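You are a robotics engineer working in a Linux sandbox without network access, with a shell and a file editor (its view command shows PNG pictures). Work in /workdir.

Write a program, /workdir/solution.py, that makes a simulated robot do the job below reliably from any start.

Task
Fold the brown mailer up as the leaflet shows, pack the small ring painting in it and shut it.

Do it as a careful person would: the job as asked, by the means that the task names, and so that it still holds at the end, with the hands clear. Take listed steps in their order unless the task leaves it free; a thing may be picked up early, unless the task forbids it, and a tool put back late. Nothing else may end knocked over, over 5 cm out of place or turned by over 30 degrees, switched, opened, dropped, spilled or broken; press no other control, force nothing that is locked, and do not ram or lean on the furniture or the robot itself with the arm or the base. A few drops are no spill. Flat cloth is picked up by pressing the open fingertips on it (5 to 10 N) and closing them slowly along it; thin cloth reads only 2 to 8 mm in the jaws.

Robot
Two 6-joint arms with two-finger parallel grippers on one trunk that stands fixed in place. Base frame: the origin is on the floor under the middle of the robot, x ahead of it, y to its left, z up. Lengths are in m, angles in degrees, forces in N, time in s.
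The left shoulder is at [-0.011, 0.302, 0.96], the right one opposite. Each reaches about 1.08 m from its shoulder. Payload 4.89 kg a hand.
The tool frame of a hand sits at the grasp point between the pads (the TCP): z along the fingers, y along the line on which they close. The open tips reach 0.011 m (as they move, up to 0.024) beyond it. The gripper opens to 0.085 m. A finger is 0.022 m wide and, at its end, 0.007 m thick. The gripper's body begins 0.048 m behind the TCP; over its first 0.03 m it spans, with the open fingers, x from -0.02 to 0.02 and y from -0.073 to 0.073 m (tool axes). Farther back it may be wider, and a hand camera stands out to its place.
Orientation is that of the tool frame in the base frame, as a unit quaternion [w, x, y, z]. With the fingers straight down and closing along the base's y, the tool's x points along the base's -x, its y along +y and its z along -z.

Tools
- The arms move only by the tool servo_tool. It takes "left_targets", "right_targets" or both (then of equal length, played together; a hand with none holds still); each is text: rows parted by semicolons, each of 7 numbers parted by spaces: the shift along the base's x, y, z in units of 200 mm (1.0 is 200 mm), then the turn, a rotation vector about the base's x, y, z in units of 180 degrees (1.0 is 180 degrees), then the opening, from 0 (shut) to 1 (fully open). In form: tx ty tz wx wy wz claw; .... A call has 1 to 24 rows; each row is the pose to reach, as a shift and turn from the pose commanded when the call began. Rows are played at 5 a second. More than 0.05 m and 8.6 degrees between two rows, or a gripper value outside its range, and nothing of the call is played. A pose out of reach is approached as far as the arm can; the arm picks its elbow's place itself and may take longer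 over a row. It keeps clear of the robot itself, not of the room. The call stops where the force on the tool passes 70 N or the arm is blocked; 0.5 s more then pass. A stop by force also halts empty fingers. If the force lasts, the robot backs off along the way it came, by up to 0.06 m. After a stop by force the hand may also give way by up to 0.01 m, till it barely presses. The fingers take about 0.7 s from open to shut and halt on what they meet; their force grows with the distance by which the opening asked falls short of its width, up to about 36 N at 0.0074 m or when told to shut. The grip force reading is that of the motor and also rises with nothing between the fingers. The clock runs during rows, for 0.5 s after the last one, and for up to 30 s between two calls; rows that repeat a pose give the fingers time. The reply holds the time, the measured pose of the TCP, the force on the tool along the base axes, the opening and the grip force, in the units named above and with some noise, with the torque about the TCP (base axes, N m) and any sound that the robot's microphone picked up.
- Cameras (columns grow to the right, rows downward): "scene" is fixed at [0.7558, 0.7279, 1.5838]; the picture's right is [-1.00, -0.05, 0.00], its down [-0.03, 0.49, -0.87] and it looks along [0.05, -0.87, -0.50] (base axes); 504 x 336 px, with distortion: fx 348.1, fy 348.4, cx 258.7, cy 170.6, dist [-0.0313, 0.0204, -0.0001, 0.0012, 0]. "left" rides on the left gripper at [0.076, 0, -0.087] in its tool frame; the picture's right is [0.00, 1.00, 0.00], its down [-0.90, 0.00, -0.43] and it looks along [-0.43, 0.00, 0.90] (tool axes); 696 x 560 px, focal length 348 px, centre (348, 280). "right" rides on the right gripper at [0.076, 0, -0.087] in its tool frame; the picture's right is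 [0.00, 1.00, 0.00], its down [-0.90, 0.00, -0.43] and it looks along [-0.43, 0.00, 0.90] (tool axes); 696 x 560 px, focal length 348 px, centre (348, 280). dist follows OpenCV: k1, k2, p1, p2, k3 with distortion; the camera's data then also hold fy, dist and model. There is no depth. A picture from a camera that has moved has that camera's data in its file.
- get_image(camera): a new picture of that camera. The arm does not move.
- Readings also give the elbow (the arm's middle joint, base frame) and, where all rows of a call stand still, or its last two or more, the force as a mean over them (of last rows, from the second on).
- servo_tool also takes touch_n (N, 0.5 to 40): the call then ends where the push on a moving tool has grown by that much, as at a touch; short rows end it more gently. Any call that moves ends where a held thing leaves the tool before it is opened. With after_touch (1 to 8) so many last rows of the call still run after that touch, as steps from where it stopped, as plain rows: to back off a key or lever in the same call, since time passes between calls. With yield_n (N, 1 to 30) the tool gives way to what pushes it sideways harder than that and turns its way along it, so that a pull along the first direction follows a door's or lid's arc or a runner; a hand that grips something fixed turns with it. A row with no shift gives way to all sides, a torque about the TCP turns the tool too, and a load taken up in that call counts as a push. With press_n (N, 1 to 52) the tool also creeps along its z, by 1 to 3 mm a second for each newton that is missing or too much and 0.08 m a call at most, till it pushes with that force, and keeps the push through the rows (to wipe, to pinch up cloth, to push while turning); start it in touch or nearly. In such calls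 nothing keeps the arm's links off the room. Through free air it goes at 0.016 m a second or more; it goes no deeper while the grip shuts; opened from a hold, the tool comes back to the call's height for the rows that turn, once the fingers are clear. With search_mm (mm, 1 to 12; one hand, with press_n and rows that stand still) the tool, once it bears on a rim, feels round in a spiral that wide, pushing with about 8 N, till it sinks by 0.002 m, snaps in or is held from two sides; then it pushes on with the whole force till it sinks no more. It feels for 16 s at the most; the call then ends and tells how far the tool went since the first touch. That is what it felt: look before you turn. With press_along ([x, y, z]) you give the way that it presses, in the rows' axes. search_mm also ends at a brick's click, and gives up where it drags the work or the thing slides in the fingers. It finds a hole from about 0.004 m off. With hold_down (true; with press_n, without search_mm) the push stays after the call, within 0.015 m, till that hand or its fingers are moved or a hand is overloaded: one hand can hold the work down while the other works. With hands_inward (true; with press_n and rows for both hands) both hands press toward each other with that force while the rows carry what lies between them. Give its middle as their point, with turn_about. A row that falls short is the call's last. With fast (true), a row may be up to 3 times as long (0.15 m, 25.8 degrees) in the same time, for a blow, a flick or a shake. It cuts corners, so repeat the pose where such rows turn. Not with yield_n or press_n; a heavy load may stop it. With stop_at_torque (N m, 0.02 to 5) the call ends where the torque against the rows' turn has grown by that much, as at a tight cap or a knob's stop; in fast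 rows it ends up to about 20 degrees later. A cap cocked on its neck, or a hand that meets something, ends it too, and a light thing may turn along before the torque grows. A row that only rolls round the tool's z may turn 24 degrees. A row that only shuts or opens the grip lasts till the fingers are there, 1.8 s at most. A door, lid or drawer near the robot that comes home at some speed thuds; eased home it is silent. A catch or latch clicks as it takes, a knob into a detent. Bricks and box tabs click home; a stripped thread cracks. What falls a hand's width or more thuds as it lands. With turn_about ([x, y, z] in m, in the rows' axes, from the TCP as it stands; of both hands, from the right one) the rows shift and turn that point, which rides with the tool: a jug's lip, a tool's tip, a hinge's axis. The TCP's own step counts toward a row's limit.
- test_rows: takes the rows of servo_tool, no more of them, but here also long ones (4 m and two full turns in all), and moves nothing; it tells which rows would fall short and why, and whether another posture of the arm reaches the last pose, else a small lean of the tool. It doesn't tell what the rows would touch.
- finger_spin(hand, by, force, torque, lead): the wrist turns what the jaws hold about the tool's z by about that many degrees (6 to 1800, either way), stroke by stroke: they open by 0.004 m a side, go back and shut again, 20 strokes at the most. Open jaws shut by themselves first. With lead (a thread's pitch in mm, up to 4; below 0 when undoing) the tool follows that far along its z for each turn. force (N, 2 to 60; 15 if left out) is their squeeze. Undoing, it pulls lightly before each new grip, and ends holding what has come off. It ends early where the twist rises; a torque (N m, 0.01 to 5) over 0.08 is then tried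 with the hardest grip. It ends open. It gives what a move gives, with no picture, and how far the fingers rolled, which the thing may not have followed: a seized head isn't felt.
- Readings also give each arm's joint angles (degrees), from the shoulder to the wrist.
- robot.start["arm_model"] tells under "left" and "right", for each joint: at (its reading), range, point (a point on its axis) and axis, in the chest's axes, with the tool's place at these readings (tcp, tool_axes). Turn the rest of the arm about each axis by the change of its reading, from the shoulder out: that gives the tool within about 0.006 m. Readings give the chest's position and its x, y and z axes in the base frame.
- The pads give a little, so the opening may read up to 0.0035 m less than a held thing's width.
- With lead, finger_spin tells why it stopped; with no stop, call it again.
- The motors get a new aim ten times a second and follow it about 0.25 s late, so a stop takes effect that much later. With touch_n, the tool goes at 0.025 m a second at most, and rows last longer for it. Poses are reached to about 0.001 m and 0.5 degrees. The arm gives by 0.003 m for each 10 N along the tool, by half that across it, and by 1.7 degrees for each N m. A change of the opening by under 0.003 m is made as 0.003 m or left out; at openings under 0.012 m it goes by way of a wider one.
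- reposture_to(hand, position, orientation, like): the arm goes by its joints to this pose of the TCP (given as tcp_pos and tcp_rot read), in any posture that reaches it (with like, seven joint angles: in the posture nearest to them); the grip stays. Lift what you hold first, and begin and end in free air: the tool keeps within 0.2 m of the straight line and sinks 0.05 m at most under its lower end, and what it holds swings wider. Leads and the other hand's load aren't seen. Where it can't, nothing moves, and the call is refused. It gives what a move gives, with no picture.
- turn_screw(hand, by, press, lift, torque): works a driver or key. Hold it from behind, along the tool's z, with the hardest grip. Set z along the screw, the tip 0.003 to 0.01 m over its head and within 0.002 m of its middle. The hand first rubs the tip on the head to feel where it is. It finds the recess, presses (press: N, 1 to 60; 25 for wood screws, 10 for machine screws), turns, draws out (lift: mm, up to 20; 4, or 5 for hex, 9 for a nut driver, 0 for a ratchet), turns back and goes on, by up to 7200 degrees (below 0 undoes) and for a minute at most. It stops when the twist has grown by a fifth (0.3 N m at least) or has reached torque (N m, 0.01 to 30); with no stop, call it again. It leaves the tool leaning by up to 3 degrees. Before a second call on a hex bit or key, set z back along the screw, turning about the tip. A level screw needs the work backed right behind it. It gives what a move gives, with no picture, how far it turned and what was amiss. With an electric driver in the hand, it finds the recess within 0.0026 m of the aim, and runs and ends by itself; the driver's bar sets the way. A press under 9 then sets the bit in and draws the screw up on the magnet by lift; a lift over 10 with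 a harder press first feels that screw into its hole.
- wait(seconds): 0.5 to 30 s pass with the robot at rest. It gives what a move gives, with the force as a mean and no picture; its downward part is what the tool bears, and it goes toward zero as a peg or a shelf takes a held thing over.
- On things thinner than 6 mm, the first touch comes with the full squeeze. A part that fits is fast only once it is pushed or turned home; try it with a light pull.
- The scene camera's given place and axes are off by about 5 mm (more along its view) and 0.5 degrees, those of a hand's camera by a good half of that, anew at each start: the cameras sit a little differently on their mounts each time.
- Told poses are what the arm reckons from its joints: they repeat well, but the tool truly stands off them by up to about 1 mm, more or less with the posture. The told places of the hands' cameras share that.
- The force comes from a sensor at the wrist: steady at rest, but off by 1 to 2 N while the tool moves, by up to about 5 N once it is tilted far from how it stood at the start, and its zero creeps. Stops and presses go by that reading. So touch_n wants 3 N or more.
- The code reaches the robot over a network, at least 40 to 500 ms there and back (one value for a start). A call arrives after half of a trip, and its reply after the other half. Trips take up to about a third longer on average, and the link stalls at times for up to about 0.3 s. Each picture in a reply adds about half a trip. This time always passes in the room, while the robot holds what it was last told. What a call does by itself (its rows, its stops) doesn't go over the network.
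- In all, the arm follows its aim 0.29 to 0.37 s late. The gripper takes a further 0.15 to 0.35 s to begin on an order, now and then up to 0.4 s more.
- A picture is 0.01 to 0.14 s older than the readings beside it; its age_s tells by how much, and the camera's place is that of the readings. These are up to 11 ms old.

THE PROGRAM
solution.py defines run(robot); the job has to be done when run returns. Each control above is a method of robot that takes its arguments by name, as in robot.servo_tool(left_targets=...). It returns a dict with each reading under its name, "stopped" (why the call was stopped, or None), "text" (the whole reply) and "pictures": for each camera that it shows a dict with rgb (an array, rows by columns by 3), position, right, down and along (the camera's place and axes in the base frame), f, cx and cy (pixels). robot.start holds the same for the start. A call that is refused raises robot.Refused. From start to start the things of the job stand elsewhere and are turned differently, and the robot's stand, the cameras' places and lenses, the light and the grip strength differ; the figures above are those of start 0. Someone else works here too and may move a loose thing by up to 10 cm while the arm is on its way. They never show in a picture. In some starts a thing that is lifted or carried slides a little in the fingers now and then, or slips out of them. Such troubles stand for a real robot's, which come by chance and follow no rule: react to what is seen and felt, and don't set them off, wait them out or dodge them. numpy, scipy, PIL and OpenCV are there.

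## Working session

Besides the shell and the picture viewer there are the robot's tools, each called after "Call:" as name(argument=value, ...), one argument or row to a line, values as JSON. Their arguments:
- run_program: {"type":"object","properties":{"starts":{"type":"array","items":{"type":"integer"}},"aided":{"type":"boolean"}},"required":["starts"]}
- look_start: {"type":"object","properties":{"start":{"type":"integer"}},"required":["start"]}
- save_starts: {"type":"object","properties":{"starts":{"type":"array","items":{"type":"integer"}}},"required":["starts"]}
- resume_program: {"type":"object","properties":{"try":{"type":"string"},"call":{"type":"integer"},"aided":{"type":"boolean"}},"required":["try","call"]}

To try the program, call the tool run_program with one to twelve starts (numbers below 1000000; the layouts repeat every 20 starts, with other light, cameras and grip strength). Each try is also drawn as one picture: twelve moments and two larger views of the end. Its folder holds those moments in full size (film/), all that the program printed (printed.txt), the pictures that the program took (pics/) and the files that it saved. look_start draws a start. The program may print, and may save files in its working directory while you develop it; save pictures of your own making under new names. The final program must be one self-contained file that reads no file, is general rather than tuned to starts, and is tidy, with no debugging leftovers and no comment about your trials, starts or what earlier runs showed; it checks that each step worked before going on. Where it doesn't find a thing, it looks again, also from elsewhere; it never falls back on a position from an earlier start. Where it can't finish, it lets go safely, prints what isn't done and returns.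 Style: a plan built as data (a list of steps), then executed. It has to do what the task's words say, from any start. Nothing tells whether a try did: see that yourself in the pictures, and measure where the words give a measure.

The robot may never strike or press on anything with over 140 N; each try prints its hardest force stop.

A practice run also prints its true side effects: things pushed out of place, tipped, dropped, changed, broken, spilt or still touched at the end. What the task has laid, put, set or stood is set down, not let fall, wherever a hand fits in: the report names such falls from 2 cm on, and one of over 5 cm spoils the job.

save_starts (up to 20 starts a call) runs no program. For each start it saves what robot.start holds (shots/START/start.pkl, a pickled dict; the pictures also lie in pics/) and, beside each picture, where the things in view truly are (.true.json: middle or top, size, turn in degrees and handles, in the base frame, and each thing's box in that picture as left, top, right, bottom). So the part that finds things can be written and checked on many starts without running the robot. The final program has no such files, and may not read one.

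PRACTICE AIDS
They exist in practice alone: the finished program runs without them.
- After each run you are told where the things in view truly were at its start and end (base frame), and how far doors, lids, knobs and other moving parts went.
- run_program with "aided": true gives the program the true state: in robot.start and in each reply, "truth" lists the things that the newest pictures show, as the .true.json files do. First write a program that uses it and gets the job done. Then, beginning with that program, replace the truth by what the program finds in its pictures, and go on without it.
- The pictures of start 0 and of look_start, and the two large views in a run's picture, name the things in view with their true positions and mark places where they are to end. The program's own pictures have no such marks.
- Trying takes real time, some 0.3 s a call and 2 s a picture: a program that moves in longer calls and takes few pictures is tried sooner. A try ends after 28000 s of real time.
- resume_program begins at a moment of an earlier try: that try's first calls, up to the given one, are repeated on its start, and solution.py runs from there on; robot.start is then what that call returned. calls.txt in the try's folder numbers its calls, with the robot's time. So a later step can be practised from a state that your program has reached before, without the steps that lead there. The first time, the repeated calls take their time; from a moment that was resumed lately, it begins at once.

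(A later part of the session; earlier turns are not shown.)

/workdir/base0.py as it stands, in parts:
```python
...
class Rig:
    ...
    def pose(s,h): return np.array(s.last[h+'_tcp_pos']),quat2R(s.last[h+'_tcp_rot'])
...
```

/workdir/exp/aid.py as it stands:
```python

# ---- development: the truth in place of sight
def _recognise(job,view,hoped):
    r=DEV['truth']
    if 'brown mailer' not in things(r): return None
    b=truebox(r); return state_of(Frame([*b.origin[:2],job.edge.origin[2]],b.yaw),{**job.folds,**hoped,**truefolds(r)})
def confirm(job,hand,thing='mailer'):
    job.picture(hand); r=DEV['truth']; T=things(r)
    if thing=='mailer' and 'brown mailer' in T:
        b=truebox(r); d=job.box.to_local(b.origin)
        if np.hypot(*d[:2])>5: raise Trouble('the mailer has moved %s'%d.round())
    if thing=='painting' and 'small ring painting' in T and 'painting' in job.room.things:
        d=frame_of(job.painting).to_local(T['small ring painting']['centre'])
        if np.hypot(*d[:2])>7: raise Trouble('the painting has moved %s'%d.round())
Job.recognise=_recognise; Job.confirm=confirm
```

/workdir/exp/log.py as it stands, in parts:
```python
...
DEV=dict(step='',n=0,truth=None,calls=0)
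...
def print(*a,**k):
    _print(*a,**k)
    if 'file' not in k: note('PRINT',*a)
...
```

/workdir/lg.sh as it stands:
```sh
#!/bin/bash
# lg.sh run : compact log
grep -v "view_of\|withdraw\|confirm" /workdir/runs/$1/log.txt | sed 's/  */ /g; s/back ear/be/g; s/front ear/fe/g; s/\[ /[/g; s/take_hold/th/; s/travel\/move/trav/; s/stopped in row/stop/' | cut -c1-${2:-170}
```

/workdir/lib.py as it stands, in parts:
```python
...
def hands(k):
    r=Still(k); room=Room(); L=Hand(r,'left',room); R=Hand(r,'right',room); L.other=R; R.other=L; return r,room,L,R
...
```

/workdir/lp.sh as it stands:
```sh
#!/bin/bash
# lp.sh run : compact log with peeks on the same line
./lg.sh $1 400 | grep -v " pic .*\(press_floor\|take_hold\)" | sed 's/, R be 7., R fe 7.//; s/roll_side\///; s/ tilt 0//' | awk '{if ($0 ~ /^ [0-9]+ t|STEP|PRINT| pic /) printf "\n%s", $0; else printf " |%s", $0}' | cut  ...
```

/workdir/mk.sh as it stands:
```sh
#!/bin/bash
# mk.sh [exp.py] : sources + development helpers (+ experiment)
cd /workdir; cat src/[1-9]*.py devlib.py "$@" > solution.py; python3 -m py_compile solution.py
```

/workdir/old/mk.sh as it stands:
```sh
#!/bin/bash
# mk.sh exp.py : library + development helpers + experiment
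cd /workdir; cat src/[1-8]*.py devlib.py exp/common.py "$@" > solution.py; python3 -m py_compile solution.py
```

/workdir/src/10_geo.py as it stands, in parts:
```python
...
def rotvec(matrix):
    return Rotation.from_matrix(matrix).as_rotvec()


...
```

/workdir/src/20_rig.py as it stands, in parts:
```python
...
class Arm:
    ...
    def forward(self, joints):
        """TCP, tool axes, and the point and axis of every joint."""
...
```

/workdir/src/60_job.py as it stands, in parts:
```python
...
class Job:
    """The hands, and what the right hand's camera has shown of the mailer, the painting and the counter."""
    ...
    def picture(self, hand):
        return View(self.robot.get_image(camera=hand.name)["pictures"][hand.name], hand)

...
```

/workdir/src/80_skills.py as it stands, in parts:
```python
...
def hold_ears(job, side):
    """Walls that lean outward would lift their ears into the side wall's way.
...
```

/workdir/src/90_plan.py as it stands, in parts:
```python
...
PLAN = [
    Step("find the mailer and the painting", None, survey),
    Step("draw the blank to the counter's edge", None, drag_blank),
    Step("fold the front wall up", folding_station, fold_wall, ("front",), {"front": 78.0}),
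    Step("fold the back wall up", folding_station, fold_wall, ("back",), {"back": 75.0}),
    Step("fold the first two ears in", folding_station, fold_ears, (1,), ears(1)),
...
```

Call:
resume_program(
  try="072_start11",
  call=19,
  aided=true,
)

```text
start 11: the program ran to its end; ended at 48 s after 6 calls; force stops 0; side effects: none; picture: runs/073_start11/film.png
truly, at the start (base frame, m): brown mailer middle [0.726, -0.322, 0.913], turned 157.0 degrees; small ring painting middle [1.012, -0.063, 0.967], turned -55.0 degrees; brown mailer inside top [0.724, -0.325, 0.914], turned 157.0 degrees; brown mailer right lid wing middle [0.563, -0.444, 0.913], turned to 0.0 degrees (shut 90.0, open 0.0); brown mailer right back ear middle [0.584, -0.356, 0.913], turned to -0.0 degrees (shut 90.0, open 0.0); brown mailer lid middle [0.657, -0.482, 0.913], turned to 0.0 degrees (shut 90.0, open 0.0); brown mailer tuck flap middle [0.625, -0.558, 0.912], turned to 0.0 degrees (shut 90.0, open 0.0); brown mailer right inner wall middle [0.561, -0.251, 0.913], turned to 0.0 degrees (shut 90.0, open 0.0); brown mailer right wall top middle [0.588, -0.263, 0.913], turned to -0.0 degrees (shut 90.0, open 0.0); brown mailer right outer wall middle [0.615, -0.275, 0.913], turned to -0.0 degrees (shut 90.0, open 0.0); brown mailer back wall middle [0.691, -0.403, 0.913], turned to -0.1 degrees (shut 90.0, open 0.0); brown mailer left lid wing middle [0.75, -0.523, 0.913], turned to 0.0 degrees (shut 90.0, open 0.0); brown mailer right front ear middle [0.652, -0.196, 0.913], turned to -0.0 degrees (shut 90.0, open 0.0); brown mailer left back ear middle [0.799, -0.447, 0.913], turned to -0.0 degrees (shut 90.0, open 0.0); grey wiping cloth middle [0.448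, -0.728, 0.912], its own corners [[0.241, -0.744, 0.912], [0.455, -0.927, 0.912], [0.643, -0.715, 0.912], [0.43, -0.532, 0.912]], 100% lying open; brown mailer front wall middle [0.76, -0.241, 0.913], turned to -0.0 degrees (shut 90.0, open 0.0)
truly, at the end (base frame, m): brown mailer middle [0.658, -0.256, 0.913], turned 158.0 degrees; small ring painting middle [1.012, -0.063, 0.967], turned -55.0 degrees; brown mailer inside top [0.656, -0.26, 0.914], turned 158.0 degrees; brown mailer right inner wall middle [0.492, -0.188, 0.913], turned to -0.0 degrees (shut 90.0, open 0.0); brown mailer right wall top middle [0.519, -0.199, 0.913], turned to -0.0 degrees (shut 90.0, open 0.0); brown mailer right back ear middle [0.516, -0.291, 0.913], turned to 0.1 degrees (shut 90.0, open 0.0); brown mailer right outer wall middle [0.547, -0.21, 0.913], turned to 0.0 degrees (shut 90.0, open 0.0); brown mailer right front ear middle [0.582, -0.131, 0.913], turned to 0.0 degrees (shut 90.0, open 0.0); brown mailer right lid wing middle [0.497, -0.38, 0.913], turned to 0.0 degrees (shut 90.0, open 0.0); brown mailer back wall middle [0.624, -0.337, 0.913], turned to -0.0 degrees (shut 90.0, open 0.0); brown mailer lid middle [0.591, -0.417, 0.912], turned to 0.0 degrees (shut 90.0, open 0.0); brown mailer front wall middle [0.691, -0.175, 0.913], turned to 0.1 degrees (shut 90.0, open 0.0); brown mailer tuck flap middle [0.559, -0.494, 0.913], turned to 0.0 degrees (shut 90.0, open 0.0); brown mailer left outer wall middle [0.768, -0.302, 0.913], turned to 0.1 degrees (shut 90.0, open 0.0)
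truly, parts that move: brown mailer right lid wing turns from 90 (shut) to 0 (open) degrees: 0 at the start, 0 to 0 on the way, 0 at the end; brown mailer right back ear turns from 90 (shut) to 0 (open) degrees: -0 at the start, -0 to 0.1 on the way, 0.1 at the end; brown mailer lid turns from 90 (shut) to 0 (open) degrees: 0 at the start, 0 to 0 on the way, 0 at the end; brown mailer tuck flap turns from 90 (shut) to 0 (open) degrees: 0 at the start, 0 to 0 on the way, 0 at the end; brown mailer right inner wall turns from 90 (shut) to 0 (open) degrees: 0 at the start, 0 to 0 on the way, -0 at the end; brown mailer right wall top turns from 90 (shut) to 0 (open) degrees: -0 at the start, -0 to -0 on the way, -0 at the end; brown mailer right outer wall turns from 90 (shut) to 0 (open) degrees: -0 at the start, -0 to -0 on the way, 0 at the end; brown mailer back wall turns from 90 (shut) to 0 (open) degrees: -0.1 at the start, -0.1 to -0 on the way, -0 at the end
0.0, 0.0], [0.0, 1.0, 0.0], [0.0, 0.0, 1.0]]
[ 69.2  54.6  97.4 233.  149.6  86.5]
  0 [  45. -324.  297.] [36. -3. 85. 87. 93. 38.] slack 77 self 198 (27, 30) counter 442 air 77
  1 [  55. -315.  280.] [39. -4. 90. 96. 97. 42.] slack 73 self 197 (27, 30) counter 426 air 73
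  2 [  66. -306.  263.] [ 43.  -4.  95. 105. 101.  46.] slack 69 self 199 (27, 30) counter 409 air 69
  3 [  76. -298.  245.] [ 45.  -4. 100. 115. 105.  50.] slack 64 self 203 (27, 30) counter 393 air 64
  4 [  87. -289.  228.] [ 48.  -3. 105. 125. 109.  54.] slack 59 self 208 (27, 30) counter 377 air 59
  5 [  97. -280.  211.] [ 51.  -2. 109. 135. 114.  57.] slack 55 self 216 (27, 30) counter 361 air 55
  6 [ 107. -271.  193.] [ 54.   1. 112. 146. 117.  61.] slack 52 self 208 (30, 6) counter 346 air 52
  7 [ 118. -262.  176.] [ 56.   4. 115. 157. 122.  64.] slack 48 self 196 (30, 5) counter 330 air 48
  8 [ 128. -254.  159.] [ 58.   9. 117. 168. 126.  67.] slack 44 self 184 (30, 5) counter 315 air 44
  9 [ 139. -245.  141.] [ 60.  14. 118. 179. 130.  70.] slack 40 self 175 (30, 5) counter 301 air 40
  10 [ 149. -236.  124.] [ 62.  21. 118. 190. 133.  73.] slack 37 self 162 (21, 5) counter 287 air 37
  11 [ 159. -227.  106.] [ 64.  27. 116. 201. 137.  75.] slack 33 self 149 (21, 4) counter 273 air 33
  12 [ 170. -218.   89.] [ 65.  34. 114. 210. 140.  78.] slack 30 self 128 (21, 3) counter 260 air 30
  13 [ 180. -210.   72.] [ 67.  40. 110. 218. 143.  80.] slack 27 self 107 (20, 3) counter 243 air 27
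  14 [ 191. -201.   54.] [ 68.  47. 105. 226. 146.  82.] slack 24 self 89 (21, 3) counter 225 air 24
  15 [ 198. -194.   41.] [ 69.  51. 101. 230. 148.  85.] slack 22 self 79 (21, 3) counter 214 air 22
  16 [ 206. -188.   28.] [ 69.  55.  97. 233. 150.  87.] slack 20 self 72 (21, 3) counter 203 air 20
  17 [ 214. -181.   15.] [ 70.  59.  92. 237. 152.  88.] slack 18 self 68 (21, 3) counter 192 air 18
  18 [ 222. -174.    2.] [ 71.  63.  87. 240. 153.  90.] slack 17 self 66 (21, 3) counter 182 air 17
  19 [ 222. -174.    2.] [ 71.  63.  87. 240. 153.  90.] slack 17 self 66 (21, 3) counter 182 air 17
fold the front wall up: the left hand was stopped (out of reach)
Not done: fold the front wall up; fold the back wall up; fold the first two ears in; fold the other two ears in; roll the first side wall over and lock it; roll the other side wall over and lock it; stand the painting in the box; lay the painting flat; fold one wing of the lid in; fold the other wing in; fold the flap; shut the lid
```

```bash
cd /workdir && head -c 2500 runs/073_start11/printed.txt; echo; cat runs/073_start11/log.txt | head -5 | cut -c1-400
```

```text
t: 41.8
left_tcp_pos: [0.3666, -0.1771, 0.9395]
left_tcp_rot: [0.488, -0.418, 0.604, -0.471]
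left_ft_force: [-2.9, -0.8, 2.2]
left_wrist_torque: [0.1, 0.19, 0.15]
left_gripper_width: 0.0315
left_grip_force: 0.0
left_joint angles: [69.2, 54.6, 0.0, 97.4, 233.0, 149.6, 86.5]
left_elbow: [0.1762, 0.0929, 1.206]
left hand out of reach, approached as far as the arm can: row 18 (row 18: the arm would meet the robot's body; short by 0.019 m and 7.0 degrees)
right_tcp_pos: [0.5765, -0.2511, 1.233]
right_tcp_rot: [0.001, 0.382, 0.924, 0.0]
right_ft_force: [0.2, 0.5, -0.4]
right_wrist_torque: [-0.07, 0.03, -0.01]
right_gripper_width: 0.0851
right_grip_force: 0.1
right_joint angles: [3.9, 6.2, 0.0, 70.2, 76.4, 90.1, 48.8]
right_elbow: [0.105, -0.4099, 1.383]
left joints allow a turn about the tool's z of: [260.0, -80.0]
chest position: [-0.0001, -0.0001, 0.9601]
chest axes: [[1.0, 0.0, 0.0], [0.0, 1.0, 0.0], [0.0, 0.0, 1.0]]
[ 69.2  54.6  97.4 233.  149.6  86.5]
  0 [  45. -324.  297.] [36. -3. 85. 87. 93. 38.] slack 77 self 198 (27, 30) counter 442 air 77
  1 [  55. -315.  280.] [39. -4. 90. 96. 97. 42.] slack 73 self 197 (27, 30) counter 426 air 73
  2 [  66. -306.  263.] [ 43.  -4.  95. 105. 101.  46.] slack 69 self 199 (27, 30) counter 409 air 69
  3 [  76. -298.  245.] [ 45.  -4. 100. 115. 105.  50.] slack 64 self 203 (27, 30) counter 393 air 64
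  4 [  87. -289.  228.] [ 48.  -3. 105. 125. 109.  54.] slack 59 self 208 (27, 30) counter 377 air 59
  5 [  97. -280.  211.] [ 51.  -2. 109. 135. 114.  57.] slack 55 self 216 (27, 30) counter 361 air 55
  6 [ 107. -271.  193.] [ 54.   1. 112. 146. 117.  61.] slack 52 self 208 (30, 6) counter 346 air 52
  7 [ 118. -262.  176.] [ 56.   4. 115. 157. 122.  64.] slack 48 self 196 (30, 5) counter 330 air 48
  8 [ 128. -254.  159.] [ 58.   9. 117. 168. 126.  67.] slack 44 self 184 (30, 5) counter 315 air 44
  9 [ 139. -245.  141.] [ 60.  14. 118. 179. 130.  70.] slack 40 self 175 (30, 5) counter 301 air 40
  10 [ 149. -236.  124.] [ 62.  21. 118. 190. 133.  73.] slack 37 self 162 (21, 5) counter 287 air 37
  11 [ 159. -227.  106.] [ 64.  27. 116. 201. 137.  75.] slack 33 self 149 (21, 4) counter 273 air 33
  12 [ 170. -218.   89.] [ 65.  34. 114. 210. 140.  78.] slack 30 self 128 (21, 3) counter 260 air 30
  13 [ 180. -210.   72.] [ 67.  40. 110. 218. 143.  80.] slack 27 self 107 (20, 3) counter 243 air 27
  14 [ 191. -201.   54.] [ 68.  47. 105. 226. 146.  82.] slack 24 self 89 (21, 3) counter 225 air 24
  15 [ 198. -194.   4
STEP 2 fold the front wall up calls 20
  21 t42 l take_hold/travel/move [276.2  31.7  27.5] w31.5 [2.4 1.8 2.2] left hand out of reach:row 18 (row 18: the arm would meet the robot's body; short by 0.019 m and 7.0 degrees) 
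PRINT   0 [  45. -324.  297.] [36. -3. 85. 87. 93. 38.] slack 77 self 198 (27, 30) counter 442 air 77
PRINT   1 [  55. -315.  280.] [39. -4. 90. 96. 97. 42.] slack 73 self 197 (27, 30) counter 426 air 73
PRINT   2 [  66. -306.  263.] [ 43.  -4.  95. 105. 101.  46.] slack 69 self 199 (27, 30) counter 409 air 69
```

```bash
cd /workdir && ls runs/073_start11/film | head -20; cat > /tmp/a.py <<'E'
from lib import *
r,room,L,R=hands(11)
for h in (L,R): print(h.arm.points, h.arm.axes)
for j in ([69.2,54.6,97.4,233,149.6,86.5],[63.4, 54.4,  98.5, 232.7, 148.5, -77.1],[75.9, 52.4, 101.4, 232.5, 156.1, 89.2]):
    tcp,tool,p,ax=L.arm.forward(np.array(j)); print(p.round(3),tcp)
E
./py /tmp/a.py
```

```text
00_0s.png
01_7s.png
02_14s.png
03_14s.png
04_19s.png
05_25s.png
06_31s.png
07_36s.png
08_42s.png
09_42s.png
10_48s.png
11_48s.png
[[ 0.0599  0.4199  0.9601]
 [-0.016   0.3046  0.9601]
 [ 0.0514  0.4171  1.3851]
 [ 0.3716  0.2063  1.4671]
 [ 0.3018  0.1002  1.4671]
 [ 0.3853  0.0452  1.3671]] [[ 0.      0.     -1.    ]
 [ 0.5498  0.8353  0.    ]
 [ 0.5498  0.8353  0.    ]
 [-0.5498 -0.8353  0.    ]
 [ 0.8353 -0.5498 -0.0001]
 [ 0.0002  0.0001  1.    ]]
[[ 0.0599 -0.4201  0.9601]
 [ 0.1048 -0.2896  0.9601]
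 [-0.0082 -0.3893  1.3785]
 [ 0.3623 -0.5166  1.3931]
 [ 0.4036 -0.3965  1.3931]
 [ 0.498  -0.4288  1.2928]] [[ 0.      0.      1.    ]
 [ 0.325   0.9457  0.    ]
 [ 0.325   0.9457  0.    ]
 [-0.325  -0.9457  0.    ]
 [-0.9457  0.325   0.0026]
 [-0.0019  0.0025 -1.    ]]
[[ 0.06   0.42   0.96 ]
 [-0.069  0.371  0.96 ]
 [ 0.176  0.094  1.206]
 [ 0.242 -0.078  0.86 ]
 [ 0.123 -0.124  0.86 ]
 [ 0.227 -0.154  0.951]] [ 0.3666 -0.1771  0.9398]
[[ 0.06   0.42   0.96 ]
 [-0.064  0.358  0.96 ]
 [ 0.208  0.108  1.208]
 [ 0.288 -0.052  0.859]
 [ 0.175 -0.109  0.859]
 [ 0.282 -0.132  0.948]] [ 0.4229 -0.1435  0.9346]
[[ 0.06   0.42   0.96 ]
 [-0.074  0.386  0.96 ]
 [ 0.135  0.092  1.219]
 [ 0.177 -0.076  0.868]
 [ 0.054 -0.107  0.868]
 [ 0.157 -0.142  0.958]] [ 0.2969 -0.1655  0.9466]
```

View /workdir/runs/073_start11/film.png

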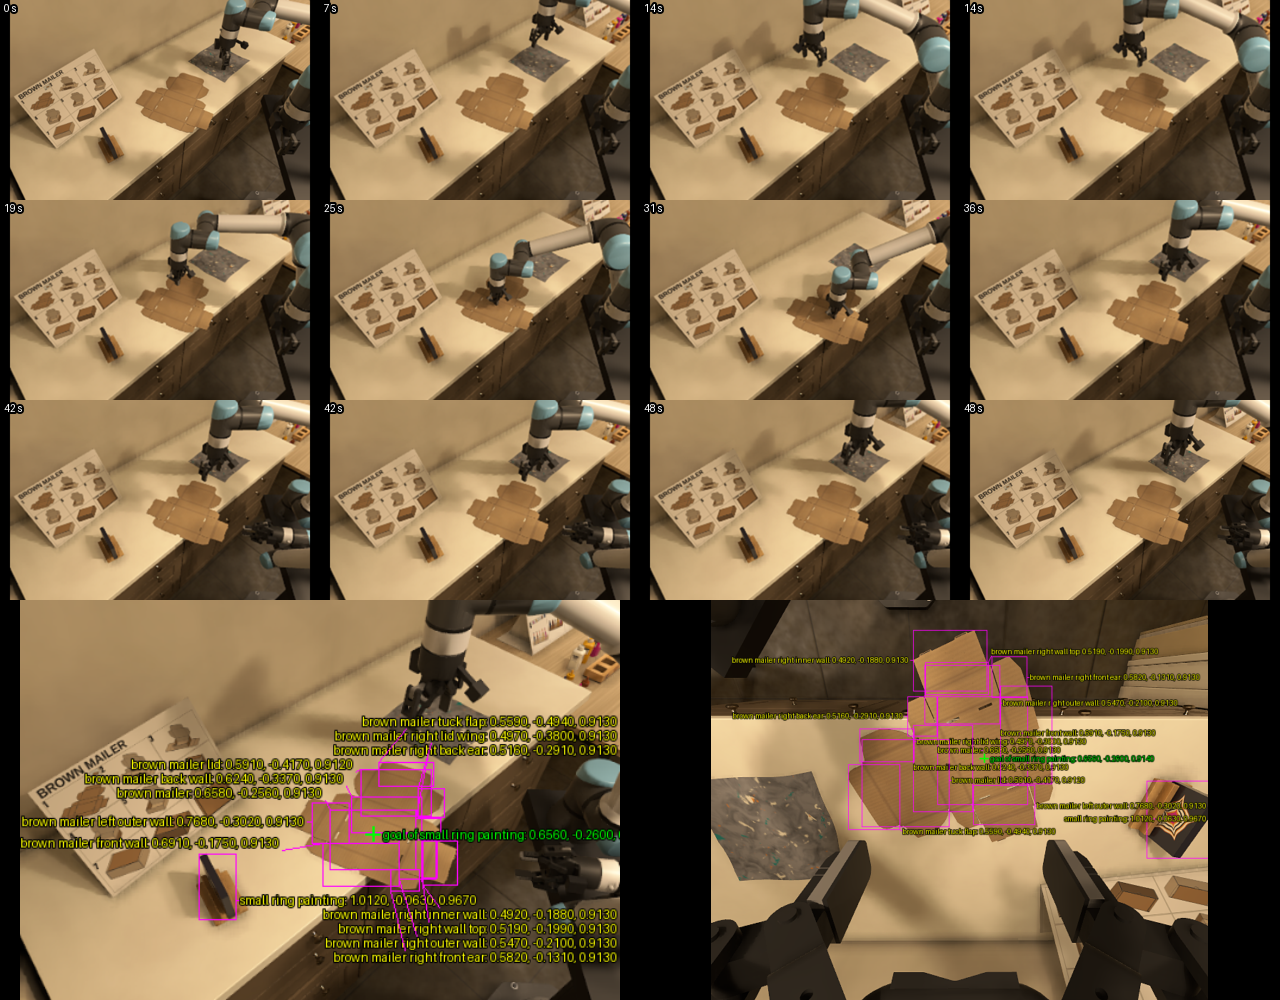

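```bash
cd /workdir && cat > exp/body.py <<'E'
def run(robot):
    job=Job(robot); h=job.left
    def test(poses):
        text=";".join(" ".join(f"{x:.5f}" for x in (*(p-h.pose[0])/0.2,*rotvec(a@h.pose[1].T)/np.pi,o/85)) for p,a,o in poses)
        return robot.test_rows(left_targets=text)
    first=True
    for y in (0.0,-0.12,0.12):
        for x in (-0.3,-0.2,-0.1,0,0.1,0.15,0.2,0.25,0.3,0.35):
            r=test([(np.array([0.3,y,1.1]),h.pose[1],0),(np.array([x,y,1.1]),h.pose[1],0),(np.array([x,y,0.65]),h.pose[1],0)])
            print(x,y,r['text'][:260].replace('\n',' | '))
E
./mk.sh exp/body.py
```

```text
(no output)
```

Call:
run_program(
  starts=[11],
)

```text
start 11: the program ran to its end; ended at 3 s after 30 calls; force stops 0; side effects: none; picture: runs/074_start11/film.png
truly, at the start (base frame, m): brown mailer middle [0.726, -0.322, 0.913], turned 157.0 degrees; small ring painting middle [1.012, -0.063, 0.967], turned -55.0 degrees; brown mailer inside top [0.724, -0.325, 0.914], turned 157.0 degrees; brown mailer right lid wing middle [0.563, -0.444, 0.913], turned to 0.0 degrees (shut 90.0, open 0.0); brown mailer right back ear middle [0.584, -0.356, 0.913], turned to -0.0 degrees (shut 90.0, open 0.0); brown mailer lid middle [0.657, -0.482, 0.913], turned to 0.0 degrees (shut 90.0, open 0.0); brown mailer tuck flap middle [0.625, -0.558, 0.912], turned to 0.0 degrees (shut 90.0, open 0.0); brown mailer right inner wall middle [0.561, -0.251, 0.913], turned to 0.0 degrees (shut 90.0, open 0.0); brown mailer right wall top middle [0.588, -0.263, 0.913], turned to -0.0 degrees (shut 90.0, open 0.0); brown mailer right outer wall middle [0.615, -0.275, 0.913], turned to -0.0 degrees (shut 90.0, open 0.0); brown mailer back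 wall middle [0.691, -0.403, 0.913], turned to -0.1 degrees (shut 90.0, open 0.0); brown mailer left lid wing middle [0.75, -0.523, 0.913], turned to 0.0 degrees (shut 90.0, open 0.0); brown mailer right front ear middle [0.652, -0.196, 0.913], turned to -0.0 degrees (shut 90.0, open 0.0); brown mailer left back ear middle [0.799, -0.447, 0.913], turned to -0.0 degrees (shut 90.0, open 0.0); grey wiping cloth middle [0.448, -0.728, 0.912], its own corners [[0.241, -0.744, 0.912], [0.455, -0.927, 0.912], [0.643, -0.715, 0.912], [0.43, -0.532, 0.912]], 100% lying open; brown mailer front wall middle [0.76, -0.241, 0.913], turned to -0.0 degrees (shut 90.0, open 0.0)
truly, at the end (base frame, m): brown mailer middle [0.726, -0.322, 0.913], turned 157.0 degrees; small ring painting middle [1.012, -0.063, 0.967], turned -55.0 degrees; brown mailer inside top [0.724, -0.325, 0.914], turned 157.0 degrees; brown mailer right lid wing middle [0.563, -0.444, 0.913], turned to 0.0 degrees (shut 90.0, open 0.0); brown mailer right back ear middle [0.584, -0.356, 0.913], turned to -0.0 degrees (shut 90.0, open 0.0); brown mailer lid middle [0.657, -0.482, 0.913], turned to 0.0 degrees (shut 90.0, open 0.0); brown mailer tuck flap middle [0.625, -0.558, 0.912], turned to 0.0 degrees (shut 90.0, open 0.0); brown mailer right inner wall middle [0.561, -0.251, 0.913], turned to 0.0 degrees (shut 90.0, open 0.0); brown mailer right wall top middle [0.588, -0.263, 0.913], turned to -0.0 degrees (shut 90.0, open 0.0); brown mailer right outer wall middle [0.615, -0.275, 0.913], turned to -0.0 degrees (shut 90.0, open 0.0); brown mailer back wall middle [0.691, -0.403, 0.913], turned to -0.1 degrees (shut 90.0, open 0.0); brown mailer left lid wing middle [0.75, -0.523, 0.913], turned to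 0.0 degrees (shut 90.0, open 0.0); brown mailer right front ear middle [0.652, -0.196, 0.913], turned to -0.0 degrees (shut 90.0, open 0.0); brown mailer left back ear middle [0.799, -0.447, 0.913], turned to -0.0 degrees (shut 90.0, open 0.0); grey wiping cloth middle [0.448, -0.728, 0.912], its own corners [[0.241, -0.744, 0.912], [0.455, -0.927, 0.912], [0.643, -0.715, 0.912], [0.43, -0.532, 0.912]], 100% lying open; brown mailer front wall middle [0.76, -0.241, 0.913], turned to -0.0 degrees (shut 90.0, open 0.0)
truly, parts that move: brown mailer right lid wing turns from 90 (shut) to 0 (open) degrees: 0 at the start, 0 to 0 on the way, 0 at the end; brown mailer right back ear turns from 90 (shut) to 0 (open) degrees: -0 at the start, -0 to -0 on the way, -0 at the end; brown mailer lid turns from 90 (shut) to 0 (open) degrees: 0 at the start, 0 to 0 on the way, 0 at the end; brown mailer tuck flap turns from 90 (shut) to 0 (open) degrees: 0 at the start, 0 to 0 on the way, 0 at the end; brown mailer right inner wall turns from 90 (shut) to 0 (open) degrees: 0 at the start, 0 to 0 on the way, 0 at the end; brown mailer right wall top turns from 90 (shut) to 0 (open) degrees: -0 at the start, -0 to -0 on the way, -0 at the end; brown mailer right outer wall turns from 90 (shut) to 0 (open) degrees: -0 at the start, -0 to -0 on the way, -0 at the end; brown mailer back wall turns from 90 (shut) to 0 (open) degrees: -0.1 at the start, -0.1 to -0.1 on the way, -0.1 at the end
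 other arm; short by 0.17 m and 0.0 degrees; no clear posture reaches the last pose from here)
0 -0.12 left hand would fall short: row 2, 3 (row 2: the arm would meet the other arm; short by 0.07 m and 0.0 degrees; no clear posture reaches the last pose from here)
0.1 -0.12 left hand would fall short: row 3 (row 3: the arm would meet the robot's body; short by 0.163 m and 0.0 degrees; no clear posture reaches the last pose from here)
0.15 -0.12 left hand would fall short: row 3 (row 3: the arm would meet the robot's body; short by 0.163 m and 0.0 degrees; no clear posture reaches the last pose from here)
0.2 -0.12 left hand would fall short: row 3 (row 3: the arm would meet the robot's body; short by 0.069 m and 0.0 degrees; no clear posture reaches the last pose from here; it does with the tool turned by [0.0, 30.0, 0.0] degrees about the base axes)
0.25 -0.12 left hand would fall short: row 3 (row 3: the arm would meet the robot's body; short by 0.066 m and 0.0 degrees; no clear posture reaches the last pose from here; it does with the tool turned by [-11.0, 11.0, 0.0] degrees about the base axes)
0.3 -0.12 every row is in reach
0.35 -0.12 every row is in reach
-0.3 0.12 every row is in reach
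-0.2 0.12 every row is in reach
-0.1 0.12 left hand would fall short: row 3 (row 3: the arm would meet the robot's body; short by 0.163 m and 0.0 degrees; no clear posture reaches the last pose from here)
0 0.12 left hand would fall short: row 3 (row 3: the arm would meet the robot's body; short by 0.163 m and 0.0 degrees; no clear posture reaches the last pose from here)
0.1 0.12 left hand would fall short: row 3 (row 3: the arm would meet the robot's body; short by 0.163 m and 0.0 degrees; no clear posture reaches the last pose from here)
0.15 0.12 left hand would fall short: row 3 (row 3: the arm would meet the robot's body; short by 0.163 m and 0.0 degrees; no clear posture reaches the last pose from here)
0.2 0.12 left hand would fall short: row 3 (row 3: the arm would meet the robot's body; short by 0.069 m and 0.0 degrees; no clear posture reaches the last pose from here; it does with the tool turned by [0.0, 30.0, 0.0] degrees about the base axes)
0.25 0.12 left hand would fall short: row 3 (row 3: the arm would meet the robot's body; short by 0.066 m and 0.0 degrees; no clear posture reaches the last pose from here; it does with the tool turned by [-11.0, 11.0, 0.0] degrees about the base axes)
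0.3 0.12 every row is in reach
0.35 0.12 every row is in reach
```

```bash
cd /workdir && cat runs/074_start11/printed.txt | cut -c1-260
```

```text
-0.3 0.0 left hand would fall short: row 2, 3 (row 2: the arm would meet the robot's body; short by 0.341 m and 0.0 degrees; no clear posture reaches the last pose from here; it does with the tool turned by [0.0, -15.0, 0.0] degrees about the base axes)
-0.2 0.0 left hand would fall short: row 2, 3 (row 2: the arm would meet the robot's body; short by 0.241 m and 0.0 degrees; no clear posture reaches the last pose from here)
-0.1 0.0 left hand would fall short: row 2, 3 (row 2: the arm would meet the robot's body; short by 0.141 m and 0.0 degrees; no clear posture reaches the last pose from here)
0 0.0 left hand would fall short: row 2, 3 (row 2: the arm would meet the robot's body; short by 0.041 m and 0.0 degrees; no clear posture reaches the last pose from here)
0.1 0.0 left hand would fall short: row 3 (row 3: the arm would meet the robot's body; short by 0.163 m and 0.0 degrees; no clear posture reaches the last pose from here)
0.15 0.0 left hand would fall short: row 3 (row 3: the arm would meet the robot's body; short by 0.163 m and 0.0 degrees; no clear posture reaches the last pose from here)
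0.2 0.0 left hand would fall short: row 3 (row 3: the arm would meet the robot's body; short by 0.069 m and 0.0 degrees; no clear posture reaches the last pose from here; it does with the tool turned by [0.0, 30.0, 0.0] degrees about the base axes)
0.25 0.0 left hand would fall short: row 3 (row 3: the arm would meet the robot's body; short by 0.066 m and 0.0 degrees; no clear posture reaches the last pose from here; it does with the tool turned by [-11.0, 11.0, 0.0] degrees about the base axes)
0.3 0.0 every row is in reach
0.35 0.0 every row is in reach
-0.3 -0.12 left hand would fall short: row 2, 3 (row 2: the arm would meet the other arm; short by 0.37 m and 0.0 degrees; no clear posture reaches the last pose from here; it does with the tool turned by [0.0, -30.0, 0.0] degrees about the base axes)
-0.2 -0.12 left hand would fall short: row 2, 3 (row 2: the arm would meet the other arm; short by 0.27 m and 0.0 degrees; no clear posture reaches the last pose from here)
-0.1 -0.12 left hand would fall short: row 2, 3 (row 2: the arm would meet the other arm; short by 0.17 m and 0.0 degrees; no clear posture reaches the last pose from here)
0 -0.12 left hand would fall short: row 2, 3 (row 2: the arm would meet the other arm; short by 0.07 m and 0.0 degrees; no clear posture reaches the last pose from here)
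0.1 -0.12 left hand would fall short: row 3 (row 3: the arm would meet the robot's body; short by 0.163 m and 0.0 degrees; no clear posture reaches the last pose from here)
0.15 -0.12 left hand would fall short: row 3 (row 3: the arm would meet the robot's body; short by 0.163 m and 0.0 degrees; no clear posture reaches the last pose from here)
0.2 -0.12 left hand would fall short: row 3 (row 3: the arm would meet the robot's body; short by 0.069 m and 0.0 degrees; no clear posture reaches the last pose from here; it does with the tool turned by [0.0, 30.0, 0.0] degrees about the base axes)
0.25 -0.12 left hand would fall short: row 3 (row 3: the arm would meet the robot's body; short by 0.066 m and 0.0 degrees; no clear posture reaches the last pose from here; it does with the tool turned by [-11.0, 11.0, 0.0] degrees about the base axes)
0.3 -0.12 every row is in reach
0.35 -0.12 every row is in reach
-0.3 0.12 every row is in reach
-0.2 0.12 every row is in reach
-0.1 0.12 left hand would fall short: row 3 (row 3: the arm would meet the robot's body; short by 0.163 m and 0.0 degrees; no clear posture reaches the last pose from here)
0 0.12 left hand would fall short: row 3 (row 3: the arm would meet the robot's body; short by 0.163 m and 0.0 degrees; no clear posture reaches the last pose from here)
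0.1 0.12 left hand would fall short: row 3 (row 3: the arm would meet the robot's body; short by 0.163 m and 0.0 degrees; no clear posture reaches the last pose from here)
0.15 0.12 left hand would fall short: row 3 (row 3: the arm would meet the robot's body; short by 0.163 m and 0.0 degrees; no clear posture reaches the last pose from here)
0.2 0.12 left hand would fall short: row 3 (row 3: the arm would meet the robot's body; short by 0.069 m and 0.0 degrees; no clear posture reaches the last pose from here; it does with the tool turned by [0.0, 30.0, 0.0] degrees about the base axes)
0.25 0.12 left hand would fall short: row 3 (row 3: the arm would meet the robot's body; short by 0.066 m and 0.0 degrees; no clear posture reaches the last pose from here; it does with the tool turned by [-11.0, 11.0, 0.0] degrees about the base axes)
0.3 0.12 every row is in reach
0.35 0.12 every row is in reach
```

```bash
cd /workdir && ./lg.sh 072_start10 200 | awk '/STEP 6/,0' | head -60; echo; ./lg.sh 070_start2 200 | awk '/STEP 6/,/STEP 7/' | head -50
```

```text
STEP 6 roll the first side wall over and lock it calls 107
 108 t246 l th/trav [-248.3 -8.1 2.2] w31.9 [-0.7 -0.4 2.4] 
 110 t249 l th/approach/touch [-188.3 -8.2 2.1] w31.9 [-0.8 0.1 2. ] 
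 111 t251 l hold_ears/th/grip [-187.6 -8.2 2.1] w2.9 [-0.8 -0.2 2.2] 
 112 t257 r hold_ears/trav [62.2 7.6 174. ] w85.2 [-1.2 0.4 0.6] 
 113 t259 r hold_ears/trav [93.7 0.3 69.8] w85.2 [-0.7 0.3 0.8] 
 114 t261 r roll_side/hold_ears/move [93.4 -0.2 57.8] w85.9 [-0.2 0.2 4.7] 
 115 t262 r roll_side/hold_ears/move [91.6 -0. 54.8] w76.3 [1. 0.3 5.4] 
 116 t264 r roll_side/hold_ears/move [88.4 -0.3 50.8] w65.3 [1.1 0.4 4.3] 
 117 t266 r roll_side/hold_ears/move [82.9 -0.7 48.5] w56.4 [1.4 0.4 5.3] 
 118 t268 r roll_side/hold_ears/move [74.3 -0.2 48.4] w60.7 [0.1 0.1 6.4] 
 119 t270 r roll_side/hold_ears/move [66.7 -0.2 48.9] w68.4 [0.8 -0.3 5.3] 
 120 t272 r roll_side/hold_ears/press [67.4 -0.3 39.7] w69.6 [0.6 -2.7 11.8] 
 121 t273 l hold_ears/let_go/grip [-187.9 -7.6 2.4] w31.9 [-0.9 -0.3 2. ] 
 122 t274 l hold_ears/let_go/move [-233.4 -7.9 2.2] w31.9 [-0.1 0.3 1.8] 
 123 t276 l roll_side/trav [-230. -7.8 -19.3] w0.0 [-0.3 0. 2.1] 
 124 t281 l roll_side/move [-99. -7.8 71.6] w66.7 [-2.9 -0.6 0.6] 
 125 t284 l roll_side/move [-73. -8.2 53. ] w53.5 [-2.6 0.5 3.1] 
 126 t286 r roll_side/press [77.6 0.8 22.2] w66.7 [-6.9 0.4 11.8] 
 127 t288 l roll_side/move [-69.6 -8.2 48.4] w47.5 [6.7 -2.2 15.8] 
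 128 t290 l roll_side/move [-66.1 -8.5 41.5] w49.9 [15.8 -2.8 37.2] 
 129 t294 l roll_side/move [-82.4 -8.4 42.5] w32.9 [24.1 -1.6 48.9] 
 130 t295 l roll_side/grip [-83.1 -8. 41.8] w32.9 [18.2 -2.2 47.4] stop 3 (left: 
 131 t296 l roll_side/grip [-83.9 -7.5 40.6] w31.9 [2.9 -1.1 3.2] stop 1 (righ: 
 132 t298 l roll_side/grip [-84.7 -7.5 38.8] w31.2 [2.3 -1.6 5. ] stop 1 (left: 
 133 t299 l roll_side/grip [-86.4 -7.5 35.3] w31.9 [10. 0.6 41.6] 
 134 t301 l roll_side/move [-88.6 -7.9 65.3] w18.5 [-2.8 -0.5 1.1] 
 135 t302 l roll_side/touch [-88.4 -7.8 51.2] w17.5 [-6.3 -2.2 4.9] 
 136 t304 l roll_side/press [-89. -8.2 45.5] w16.8 [-5.3 -1.7 15.3] 
 137 t306 l roll_side/rise/move [-87.6 -7.4 62.7] w15.1 [0.8 0.4 -1.1] 
 138 t308 l roll_side/move [-228.8 -8.8 99.8] w12.7 [-0.1 0.3 -0.6] 
 139 t310 r leave_floor/rise/move [79.7 -0.5 15.5] w61.7 [-0.4 0.4 -0.2] 
 140 t311 r roll_side/leave_floor/move [80. -0.3 146.1] w61.7 [-1.1 0.6 -0.5] 
 pic 21 right look back 82, front 81, L be 90, L fe 90, L inner 124, L outer 90, L top 43, R be 51, R fe 42 ([0.596, -0.2, 0.984], -45.0, 11) 
PRINT roll the first side wall over and lock it: not folded: [('top', -1), ('inner', -1)]
 pic 22 right look ([0.453, 0.013, 0.062], 157.0, 80) 
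PRINT roll the first side wall over and lock it: no grip is found that would move the mailer on
PRINT Not done: roll the first side wall over and lock it; roll the other side wall over and lock it; stand the painting in the box; lay the painting flat; fold one wing of the lid in; fold the other 

STEP 6 roll the first side wall over and lock it calls 118
 119 t276 l travel/mv/move [-248.7 -8.1 2.3] w31.8 [-1.3 -1.4 0. ] 
 121 t279 l th/approach/touch [-188.4 -7.8 1.8] w31.8 [-1.5 -1.6 -0.3] 
 122 t282 l hold_ears/th/grip [-187.5 -7.9 1.8] w3.3 [-1.7 -1.4 -0.3] 
 back 71, front 75, L be 78, L fe 79, R be 78, R fe 78 box [0. 0.] 0.0 tilt 0 
 124 t287 r hold_ears/trav [62.3 6.3 173.8] w85.1 [0.6 -1.2 0. ] 
 back 71, front 75, L be 78, L fe 79, R be 78, R fe 78 box [0. 0.] 0.0 tilt 0 
 126 t290 r hold_ears/trav [94.1 -0.3 70. ] w85.1 [0.9 -0.6 0.1] 
 back 71, front 75, L be 78, L fe 79, R be 78, R fe 78 box [-0. 0.1] 0.1 tilt 0 
 128 t292 r roll_side/hold_ears/move [93.4 -0.1 57.6] w85.1 [0.9 -1.4 2.8] 
 back 71, front 75, L be 78, L fe 79, R be 78, R fe 78 box [-0. 0.1] 0.1 tilt 0 
 130 t294 r roll_side/hold_ears/move [91.6 0.5 55.4] w77.7 [2. -1. 5.2] 
 back 78, front 79, L be 78, L fe 79, R be 81, R fe 81 box [-0.1 -0.1] 0.2 tilt 0 
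 132 t296 r roll_side/hold_ears/move [89.1 -0.3 51.6] w67.7 [2.7 -1.4 5.2] 
 back 85, front 87, L fe 79, R be 85, R fe 85 box [-0. 0.1] 0.1 tilt 0 
 134 t297 r roll_side/hold_ears/move [82.3 0.2 49.7] w58.8 [2.3 -1.2 4.8] 
 back 88, front 91, L fe 79, lid -3, R be 96, R fe 98 box [-0.1 -0.1] 0.2 tilt 0 
 136 t299 r roll_side/hold_ears/move [74.6 0.6 49.3] w58.8 [2.7 -1.3 6.4] 
 back 88, front 92, L fe 79, lid -3, R be 110, R fe 112 box [-0.1 -0.1] 0.2 tilt 0 
 138 t302 r roll_side/hold_ears/move [66.5 -0.1 49.6] w67.7 [2.6 -1.8 6.2] 
 back 86, front 92, L be 78, L fe 79, R be 125, R fe 129 box [-0.1 -0.1] 0.2 tilt 0 
 140 t304 r roll_side/hold_ears/press [68.4 -0.7 47.7] w70.7 [2.1 -5. 16.4] 
 back 86, front 92, L fe 79, lid -3, R be 122, R fe 124 box [-0.1 -0.1] 0.2 tilt 0 
 142 t307 l hold_ears/let_go/grip [-188.7 -8.6 2.6] w31.8 [-1.6 -1.2 -0.4] 
 back 88, front 92, L fe 79, L outer -2, lid -8, R be 123, R fe 120 box [-0.1 -0.1] 0.2 tilt 0 
 144 t309 l let_go/mv/move [-233.2 -7.9 2.1] w31.8 [-1.5 -1.8 -0.3] 
 145 t311 l travel/mv/move [-229.7 -7.9 -20.2] w0.0 [-1.9 -1.7 0.1] 
 back 88, front 92, L fe 79, L outer -2, lid -9, R be 123, R fe 120 box [-0.1 -0.1] 0.2 tilt 0 
 147 t313 l roll_side/mv/move [-172.3 -8.1 33. ] w0.0 [-4. -1.6 -1.2] 
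 back 88, front 90, L be 78, L fe 80, L inner 9, L outer 18, L top 11, lid -9, R be 123, R fe 119 box [-0. 0.1] 0.1 tilt 0 
 149 t316 l roll_side/mv/move [-115.5 -8.5 57.7] w0.0 [-3.5 -2. 0.4] 
 back 88, front 91, L be 88, L fe 89, L inner 2, L outer 70, lid -9, R be 123, R fe 119 box [-0.3 0.4] 0.1 tilt 0 
 151 t318 l roll_side/mv/move [-96.7 -8.2 60.4] w30.0 [-3.7 -1.3 -0.5] 
 back 88, front 91, L be 90, L fe 90, L outer 90, lid -9, R be 123, R fe 119 box [-0. 0.4] 0.1 tilt 0 
 153 t320 l roll_side/mv/move [-98.5 -7.9 70.6] w67.0 [-4. -1.2 -1.6] 
 back 88, front 91, L be 90, L fe 90, L outer 90, lid -9, R be 123, R fe 119 box [0.1 0.2] 0.2 tilt 0 
 155 t323 l roll_side/mv/move [-82.9 -7.4 66. ] w59.9 [-4.3 -0.5 0.8] 
 back 88, front 91, L be 90, L fe 90, L inner 13, L outer 90, lid -10, R be 123, R fe 119 box [-0. 0.1] 0.2 tilt 0 
 157 t325 l roll_side/mv/move [-72.9 -7.7 54.2] w54.0 [-1.7 -1. 2.1] 
 back 88, front 91, L be 90, L fe 90, L inner 13, L outer 90, lid -10, R be 123, R fe 119 box [-0. 0.1] 0.2 tilt 0 
 159 t327 l roll_side/mv/move [-72. -7.6 51.5] w51.4 [0.1 -1.1 2.2] 
 back 88, front 91, L be 90, L fe 90, L inner 12, L outer 90, lid -10, R be 123, R fe 119 box [-0. 0.1] 0.2 tilt 0 
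 161 t330 r roll_side/roll_side/press [79.4 1.1 43.7] w66.2 [-2.3 -2.3 13.3] 
 back 89, front 91, L be 90, L fe 90, L inner 11, L outer 90, R be 104, R fe 99 box [-0. 0.1] 0.2 tilt 0 
 163 t332 l roll_side/mv/move [-72.1 -7.6 38.7] w44.4 [0.1 -0.6 3.8] 
 back 89, front 91, L be 90, L fe 90, L inner 14, L outer 90, R be 103, R fe 98 box [0.3 0.1] 0.2 tilt 0 
 165 t334 l roll_side/mv/move [-72. -7.8 18.7] w45.1 [-2.4 -0.2 6.1] 
 back 89, front 91, L be 90, L fe 90, L inner 34, L outer 90, R be 103, R fe 98 box [0.3 0.1] 0.2 tilt 0 
 167 t338 l roll_side/mv/move [-90.8 -7.8 12.6] w9.2 [5.4 0.5 6.1] 
 back 88, front 91, L be 90, L fe 90, L inner 109, L outer 90, R be 101, R fe 97 box [-0.4 -0.1] 0.3 tilt 0 
```

```bash
cd /workdir && cat > exp/x.py <<'E'
TRIES=1
DEV.update(resume=('072_start10',6),stop=7,peek=('hold_ears',),cams=('right','left'))
class Done(Exception): pass
def roll_side(job,side):
    hold_ears(job,side); job.picture(job.right); job.picture(job.left); raise SystemExit
PLAN[6]=PLAN[6]._replace(action=roll_side)
_run=run
def run(robot):
    try: _run(robot)
    except SystemExit: pass
E
./mk.sh exp/log.py exp/aid.py exp/x.py
```

```text
(no output)
```

Call:
resume_program(
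  try="072_start10",
  call=107,
  aided=true,
)

```text
start 10: the program ran to its end; ended at 285 s after 46 calls; force stops 0; side effects: art box right back ear is still touched; art box right front ear is still touched; art box lid is still touched; picture: runs/075_start10/film.png
truly, at the start (base frame, m): brown mailer middle [0.827, -0.442, 0.913], turned 135.0 degrees; small ring painting middle [1.006, -0.042, 0.967], turned -121.0 degrees; brown mailer inside top [0.824, -0.445, 0.914], turned 135.0 degrees; brown mailer right lid wing middle [0.631, -0.496, 0.913], turned to 0.0 degrees (shut 90.0, open 0.0); brown mailer right back ear middle [0.683, -0.421, 0.913], turned to -0.0 degrees (shut 90.0, open 0.0); brown mailer right inner wall middle [0.7, -0.316, 0.913], turned to 0.0 degrees (shut 90.0, open 0.0); brown mailer right wall top middle [0.721, -0.337, 0.913], turned to -0.0 degrees (shut 90.0, open 0.0); brown mailer right outer wall middle [0.742, -0.358, 0.913], turned to -0.0 degrees (shut 90.0, open 0.0); brown mailer lid middle [0.704, -0.566, 0.913], turned to 0.0 degrees (shut 90.0, open 0.0); brown mailer tuck flap middle [0.646, -0.625, 0.912], turned to 0.0 degrees (shut 90.0, open 0.0); brown mailer back wall middle [0.765, -0.505, 0.913], turned to -0.1 degrees (shut 90.0, open 0.0); brown mailer right front ear middle [0.806, -0.298, 0.913], turned to -0.0 degrees (shut 90.0, open 0.0); brown mailer left lid wing middle [0.775, -0.639, 0.913], turned to 0.0 degrees (shut 90.0, open 0.0); grey wiping cloth middle [0.483, -0.763, 0.912], its own corners [[0.277, -0.78, 0.912], [0.491, -0.963, 0.912], [0.679, -0.75, 0.912], [0.465, -0.567, 0.912]], 100% lying open
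truly, at the end (base frame, m): brown mailer middle [0.688, -0.296, 0.912], turned -45.0 degrees; small ring painting middle [1.006, -0.042, 0.967], turned -121.0 degrees; brown mailer inside top [0.691, -0.294, 0.914], turned -45.0 degrees; brown mailer right front ear middle [0.72, -0.378, 0.937], turned to 111.6 degrees (shut 90.0, open 0.0); brown mailer right back ear middle [0.772, -0.328, 0.939], turned to 107.9 degrees (shut 90.0, open 0.0); brown mailer right outer wall middle [0.773, -0.381, 0.913], turned to 0.5 degrees (shut 90.0, open 0.0); brown mailer left inner wall middle [0.562, -0.17, 0.911], turned to 0.1 degrees (shut 90.0, open 0.0); brown mailer right wall top middle [0.795, -0.402, 0.913], turned to -0.2 degrees (shut 90.0, open 0.0); brown mailer front wall middle [0.646, -0.339, 0.939], turned to 92.3 degrees (shut 90.0, open 0.0); brown mailer back wall middle [0.733, -0.252, 0.939], turned to 87.8 degrees (shut 90.0, open 0.0); brown mailer right lid wing middle [0.812, -0.316, 1.027], turned to 0.0 degrees (shut 90.0, open 0.0); brown mailer left wall top middle [0.582, -0.191, 0.911], turned to 0.5 degrees (shut 90.0, open 0.0); brown mailer lid middle [0.74, -0.245, 1.025], turned to -6.4 degrees (shut 90.0, open 0.0); brown mailer right inner wall middle [0.815, -0.423, 0.913], turned to -0.4 degrees (shut 90.0, open 0.0); brown mailer left outer wall middle [0.603, -0.212, 0.912], turned to -1.1 degrees (shut 90.0, open 0.0); brown mailer left front ear middle [0.597, -0.253, 0.937], turned to 78.5 degrees (shut 90.0, open 0.0)
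truly, parts that move: brown mailer right lid wing turns from 90 (shut) to 0 (open) degrees: 0 at the start, 0 to 0 on the way, 0 at the end; brown mailer right back ear turns from 90 (shut) to 0 (open) degrees: -0 at the start, -4.3 to 141.9 on the way, 107.9 at the end; brown mailer right inner wall turns from 90 (shut) to 0 (open) degrees: 0 at the start, -0.6 to 0.1 on the way, -0.4 at the end; brown mailer right wall top turns from 90 (shut) to 0 (open) degrees: -0 at the start, -1 to -0 on the way, -0.2 at the end; brown mailer right outer wall turns from 90 (shut) to 0 (open) degrees: -0 at the start, -3.6 to 0.5 on the way, 0.5 at the end; brown mailer lid turns from 90 (shut) to 0 (open) degrees: 0 at the start, -6.4 to 0.1 on the way, -6.4 at the end; brown mailer tuck flap turns from 90 (shut) to 0 (open) degrees: 0 at the start, 0 to 0 on the way, 0 at the end; brown mailer back wall turns from 90 (shut) to 0 (open) degrees: -0.1 at the start, -0.1 to 139.4 on the way, 87.8 at the end
```

```bash
cd /workdir && ./lp.sh 075_start10 230; ls runs/075_start10/ runs/075_start10/pics | head -60 | tr '\n' ' '
```

```text
STEP 6 roll the first side wall over and lock it calls 108
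 109 t247 l th/trav [-248.1 -7.9 2.4] w31.9 [-0.4 -0.1 2.1]  | back 57, front 72, L be 73, L fe 79 box [0. 0.] 0.0 
 113 t251 l th/approach/touch [-188.2 -7.9 2.3] w31.9 [-1.3 0.2 2.1]  | back 57, front 72, L be 73, L fe 79 box [0. 0.] 0.0 
 116 t254 l hold_ears/th/grip [-187.6 -7.8 2.2] w2.9 [-1.1 -0.2 2. ]  | back 57, front 72, L be 73, L fe 79 box [0. 0.] 0.0 
 119 t260 r hold_ears/trav [61.8 6.7 173.4] w85.2 [-1. 0.8 0.4]  | back 57, front 72, L be 73, L fe 79 box [0. -0.1] -0.1 
 122 t263 r hold_ears/trav [94. -0.2 69.6] w85.2 [-0.6 0.4 0.7]  | back 57, front 72, L be 73, L fe 79 box [-0.1 0. ] 0.0 
 125 t265 r hold_ears/move [93.2 -0.3 57.9] w85.9 [-0.6 -0.1 3.6]  | back 62, front 72, L be 73, L fe 79 box [-0.1 0. ] 0.0 
 128 t266 r hold_ears/move [91.8 -0.6 54.5] w76.3 [0.8 -0. 5. ]  | back 70, front 80, L be 73, L fe 79 box [-0.1 0. ] 0.0 
 131 t269 r hold_ears/move [88.5 -0.3 51.2] w64.8 [-0.9 0.6 4.6]  | back 76, front 88, L be 73, L fe 79, R be 82, R fe 85 box [-0.1 0. ] 0.0 
 134 t271 r hold_ears/move [83.3 -0.2 48.9] w55.9 [0.9 0.2 5.2]  | back 80, front 92, L fe 79, R be 88, R fe 94 box [-0.1 0. ] 0.0 
 137 t273 r hold_ears/move [74.5 -0.2 48.7] w61.2 [0.7 -0.7 6.2]  | back 80, front 92, L fe 79, R be 99, R fe 110 box [-0.1 0. ] 0.0 
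 140 t276 r hold_ears/move [66.6 -0.5 49. ] w67.2 [0.1 -0.1 6.8]  | back 79, front 92, L fe 79, R be 110, R fe 125 box [-0.1 0. ] 0.0 
 143 t278 r hold_ears/press [66.5 -0.6 42.1] w69.1 [0.6 -2.4 12.2]  | back 86, front 92, L fe 79, lid -2, R be 110, R fe 117 box [-0.1 0. ] 0.0 
 146 t282 l hold_ears/let_go/grip [-187.6 -8.3 2. ] w31.9 [-0.8 -0. 2. ]  | back 88, front 92, L fe 79, lid -4, R be 108, R fe 113 box [-0.2 0.2] 0.0 
 149 t283 l hold_ears/let_go/move [-232.1 -7.5 2.3] w31.9 [-0.4 -0.4 2.3]  | back 88, front 92, L fe 78, lid -4, R be 108, R fe 113 box [-0.1 0.3] 0.1 
 pic 21 right roll_side 
 pic 22 left roll_side 
runs/075_start10/: calls.txt film film.png log.txt p020.pkl p021.pkl p022.pkl pics printed.txt solution.py step06.pkl  runs/075_start10/pics: 137_right.json 137_right.png 141_right.json 141_right.png 142_left.json 142_left.png 143_left.json 143_left.png 145_right.json 145_right.png 146_left.json 146_left.png 148_right.json 148_right.png 149_left.json 149_left.png 151_right.json 151_right.png 152_left.json 152_left.png 155_right.json 155_right.png 156_left.json 156_left.png 158_right.json 158_right.png 159_left.json 159_left.png 161_right.json 161_right.png 162_left.json 162_left.png 164_right.json 164_right.png 165_left.json 165_left.png 167_right.json 167_right.png 168_left.json 168_left.png 170_right.json 170_right.png 171_left.json 171_left.png 174_right.json 174_right.png 
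```

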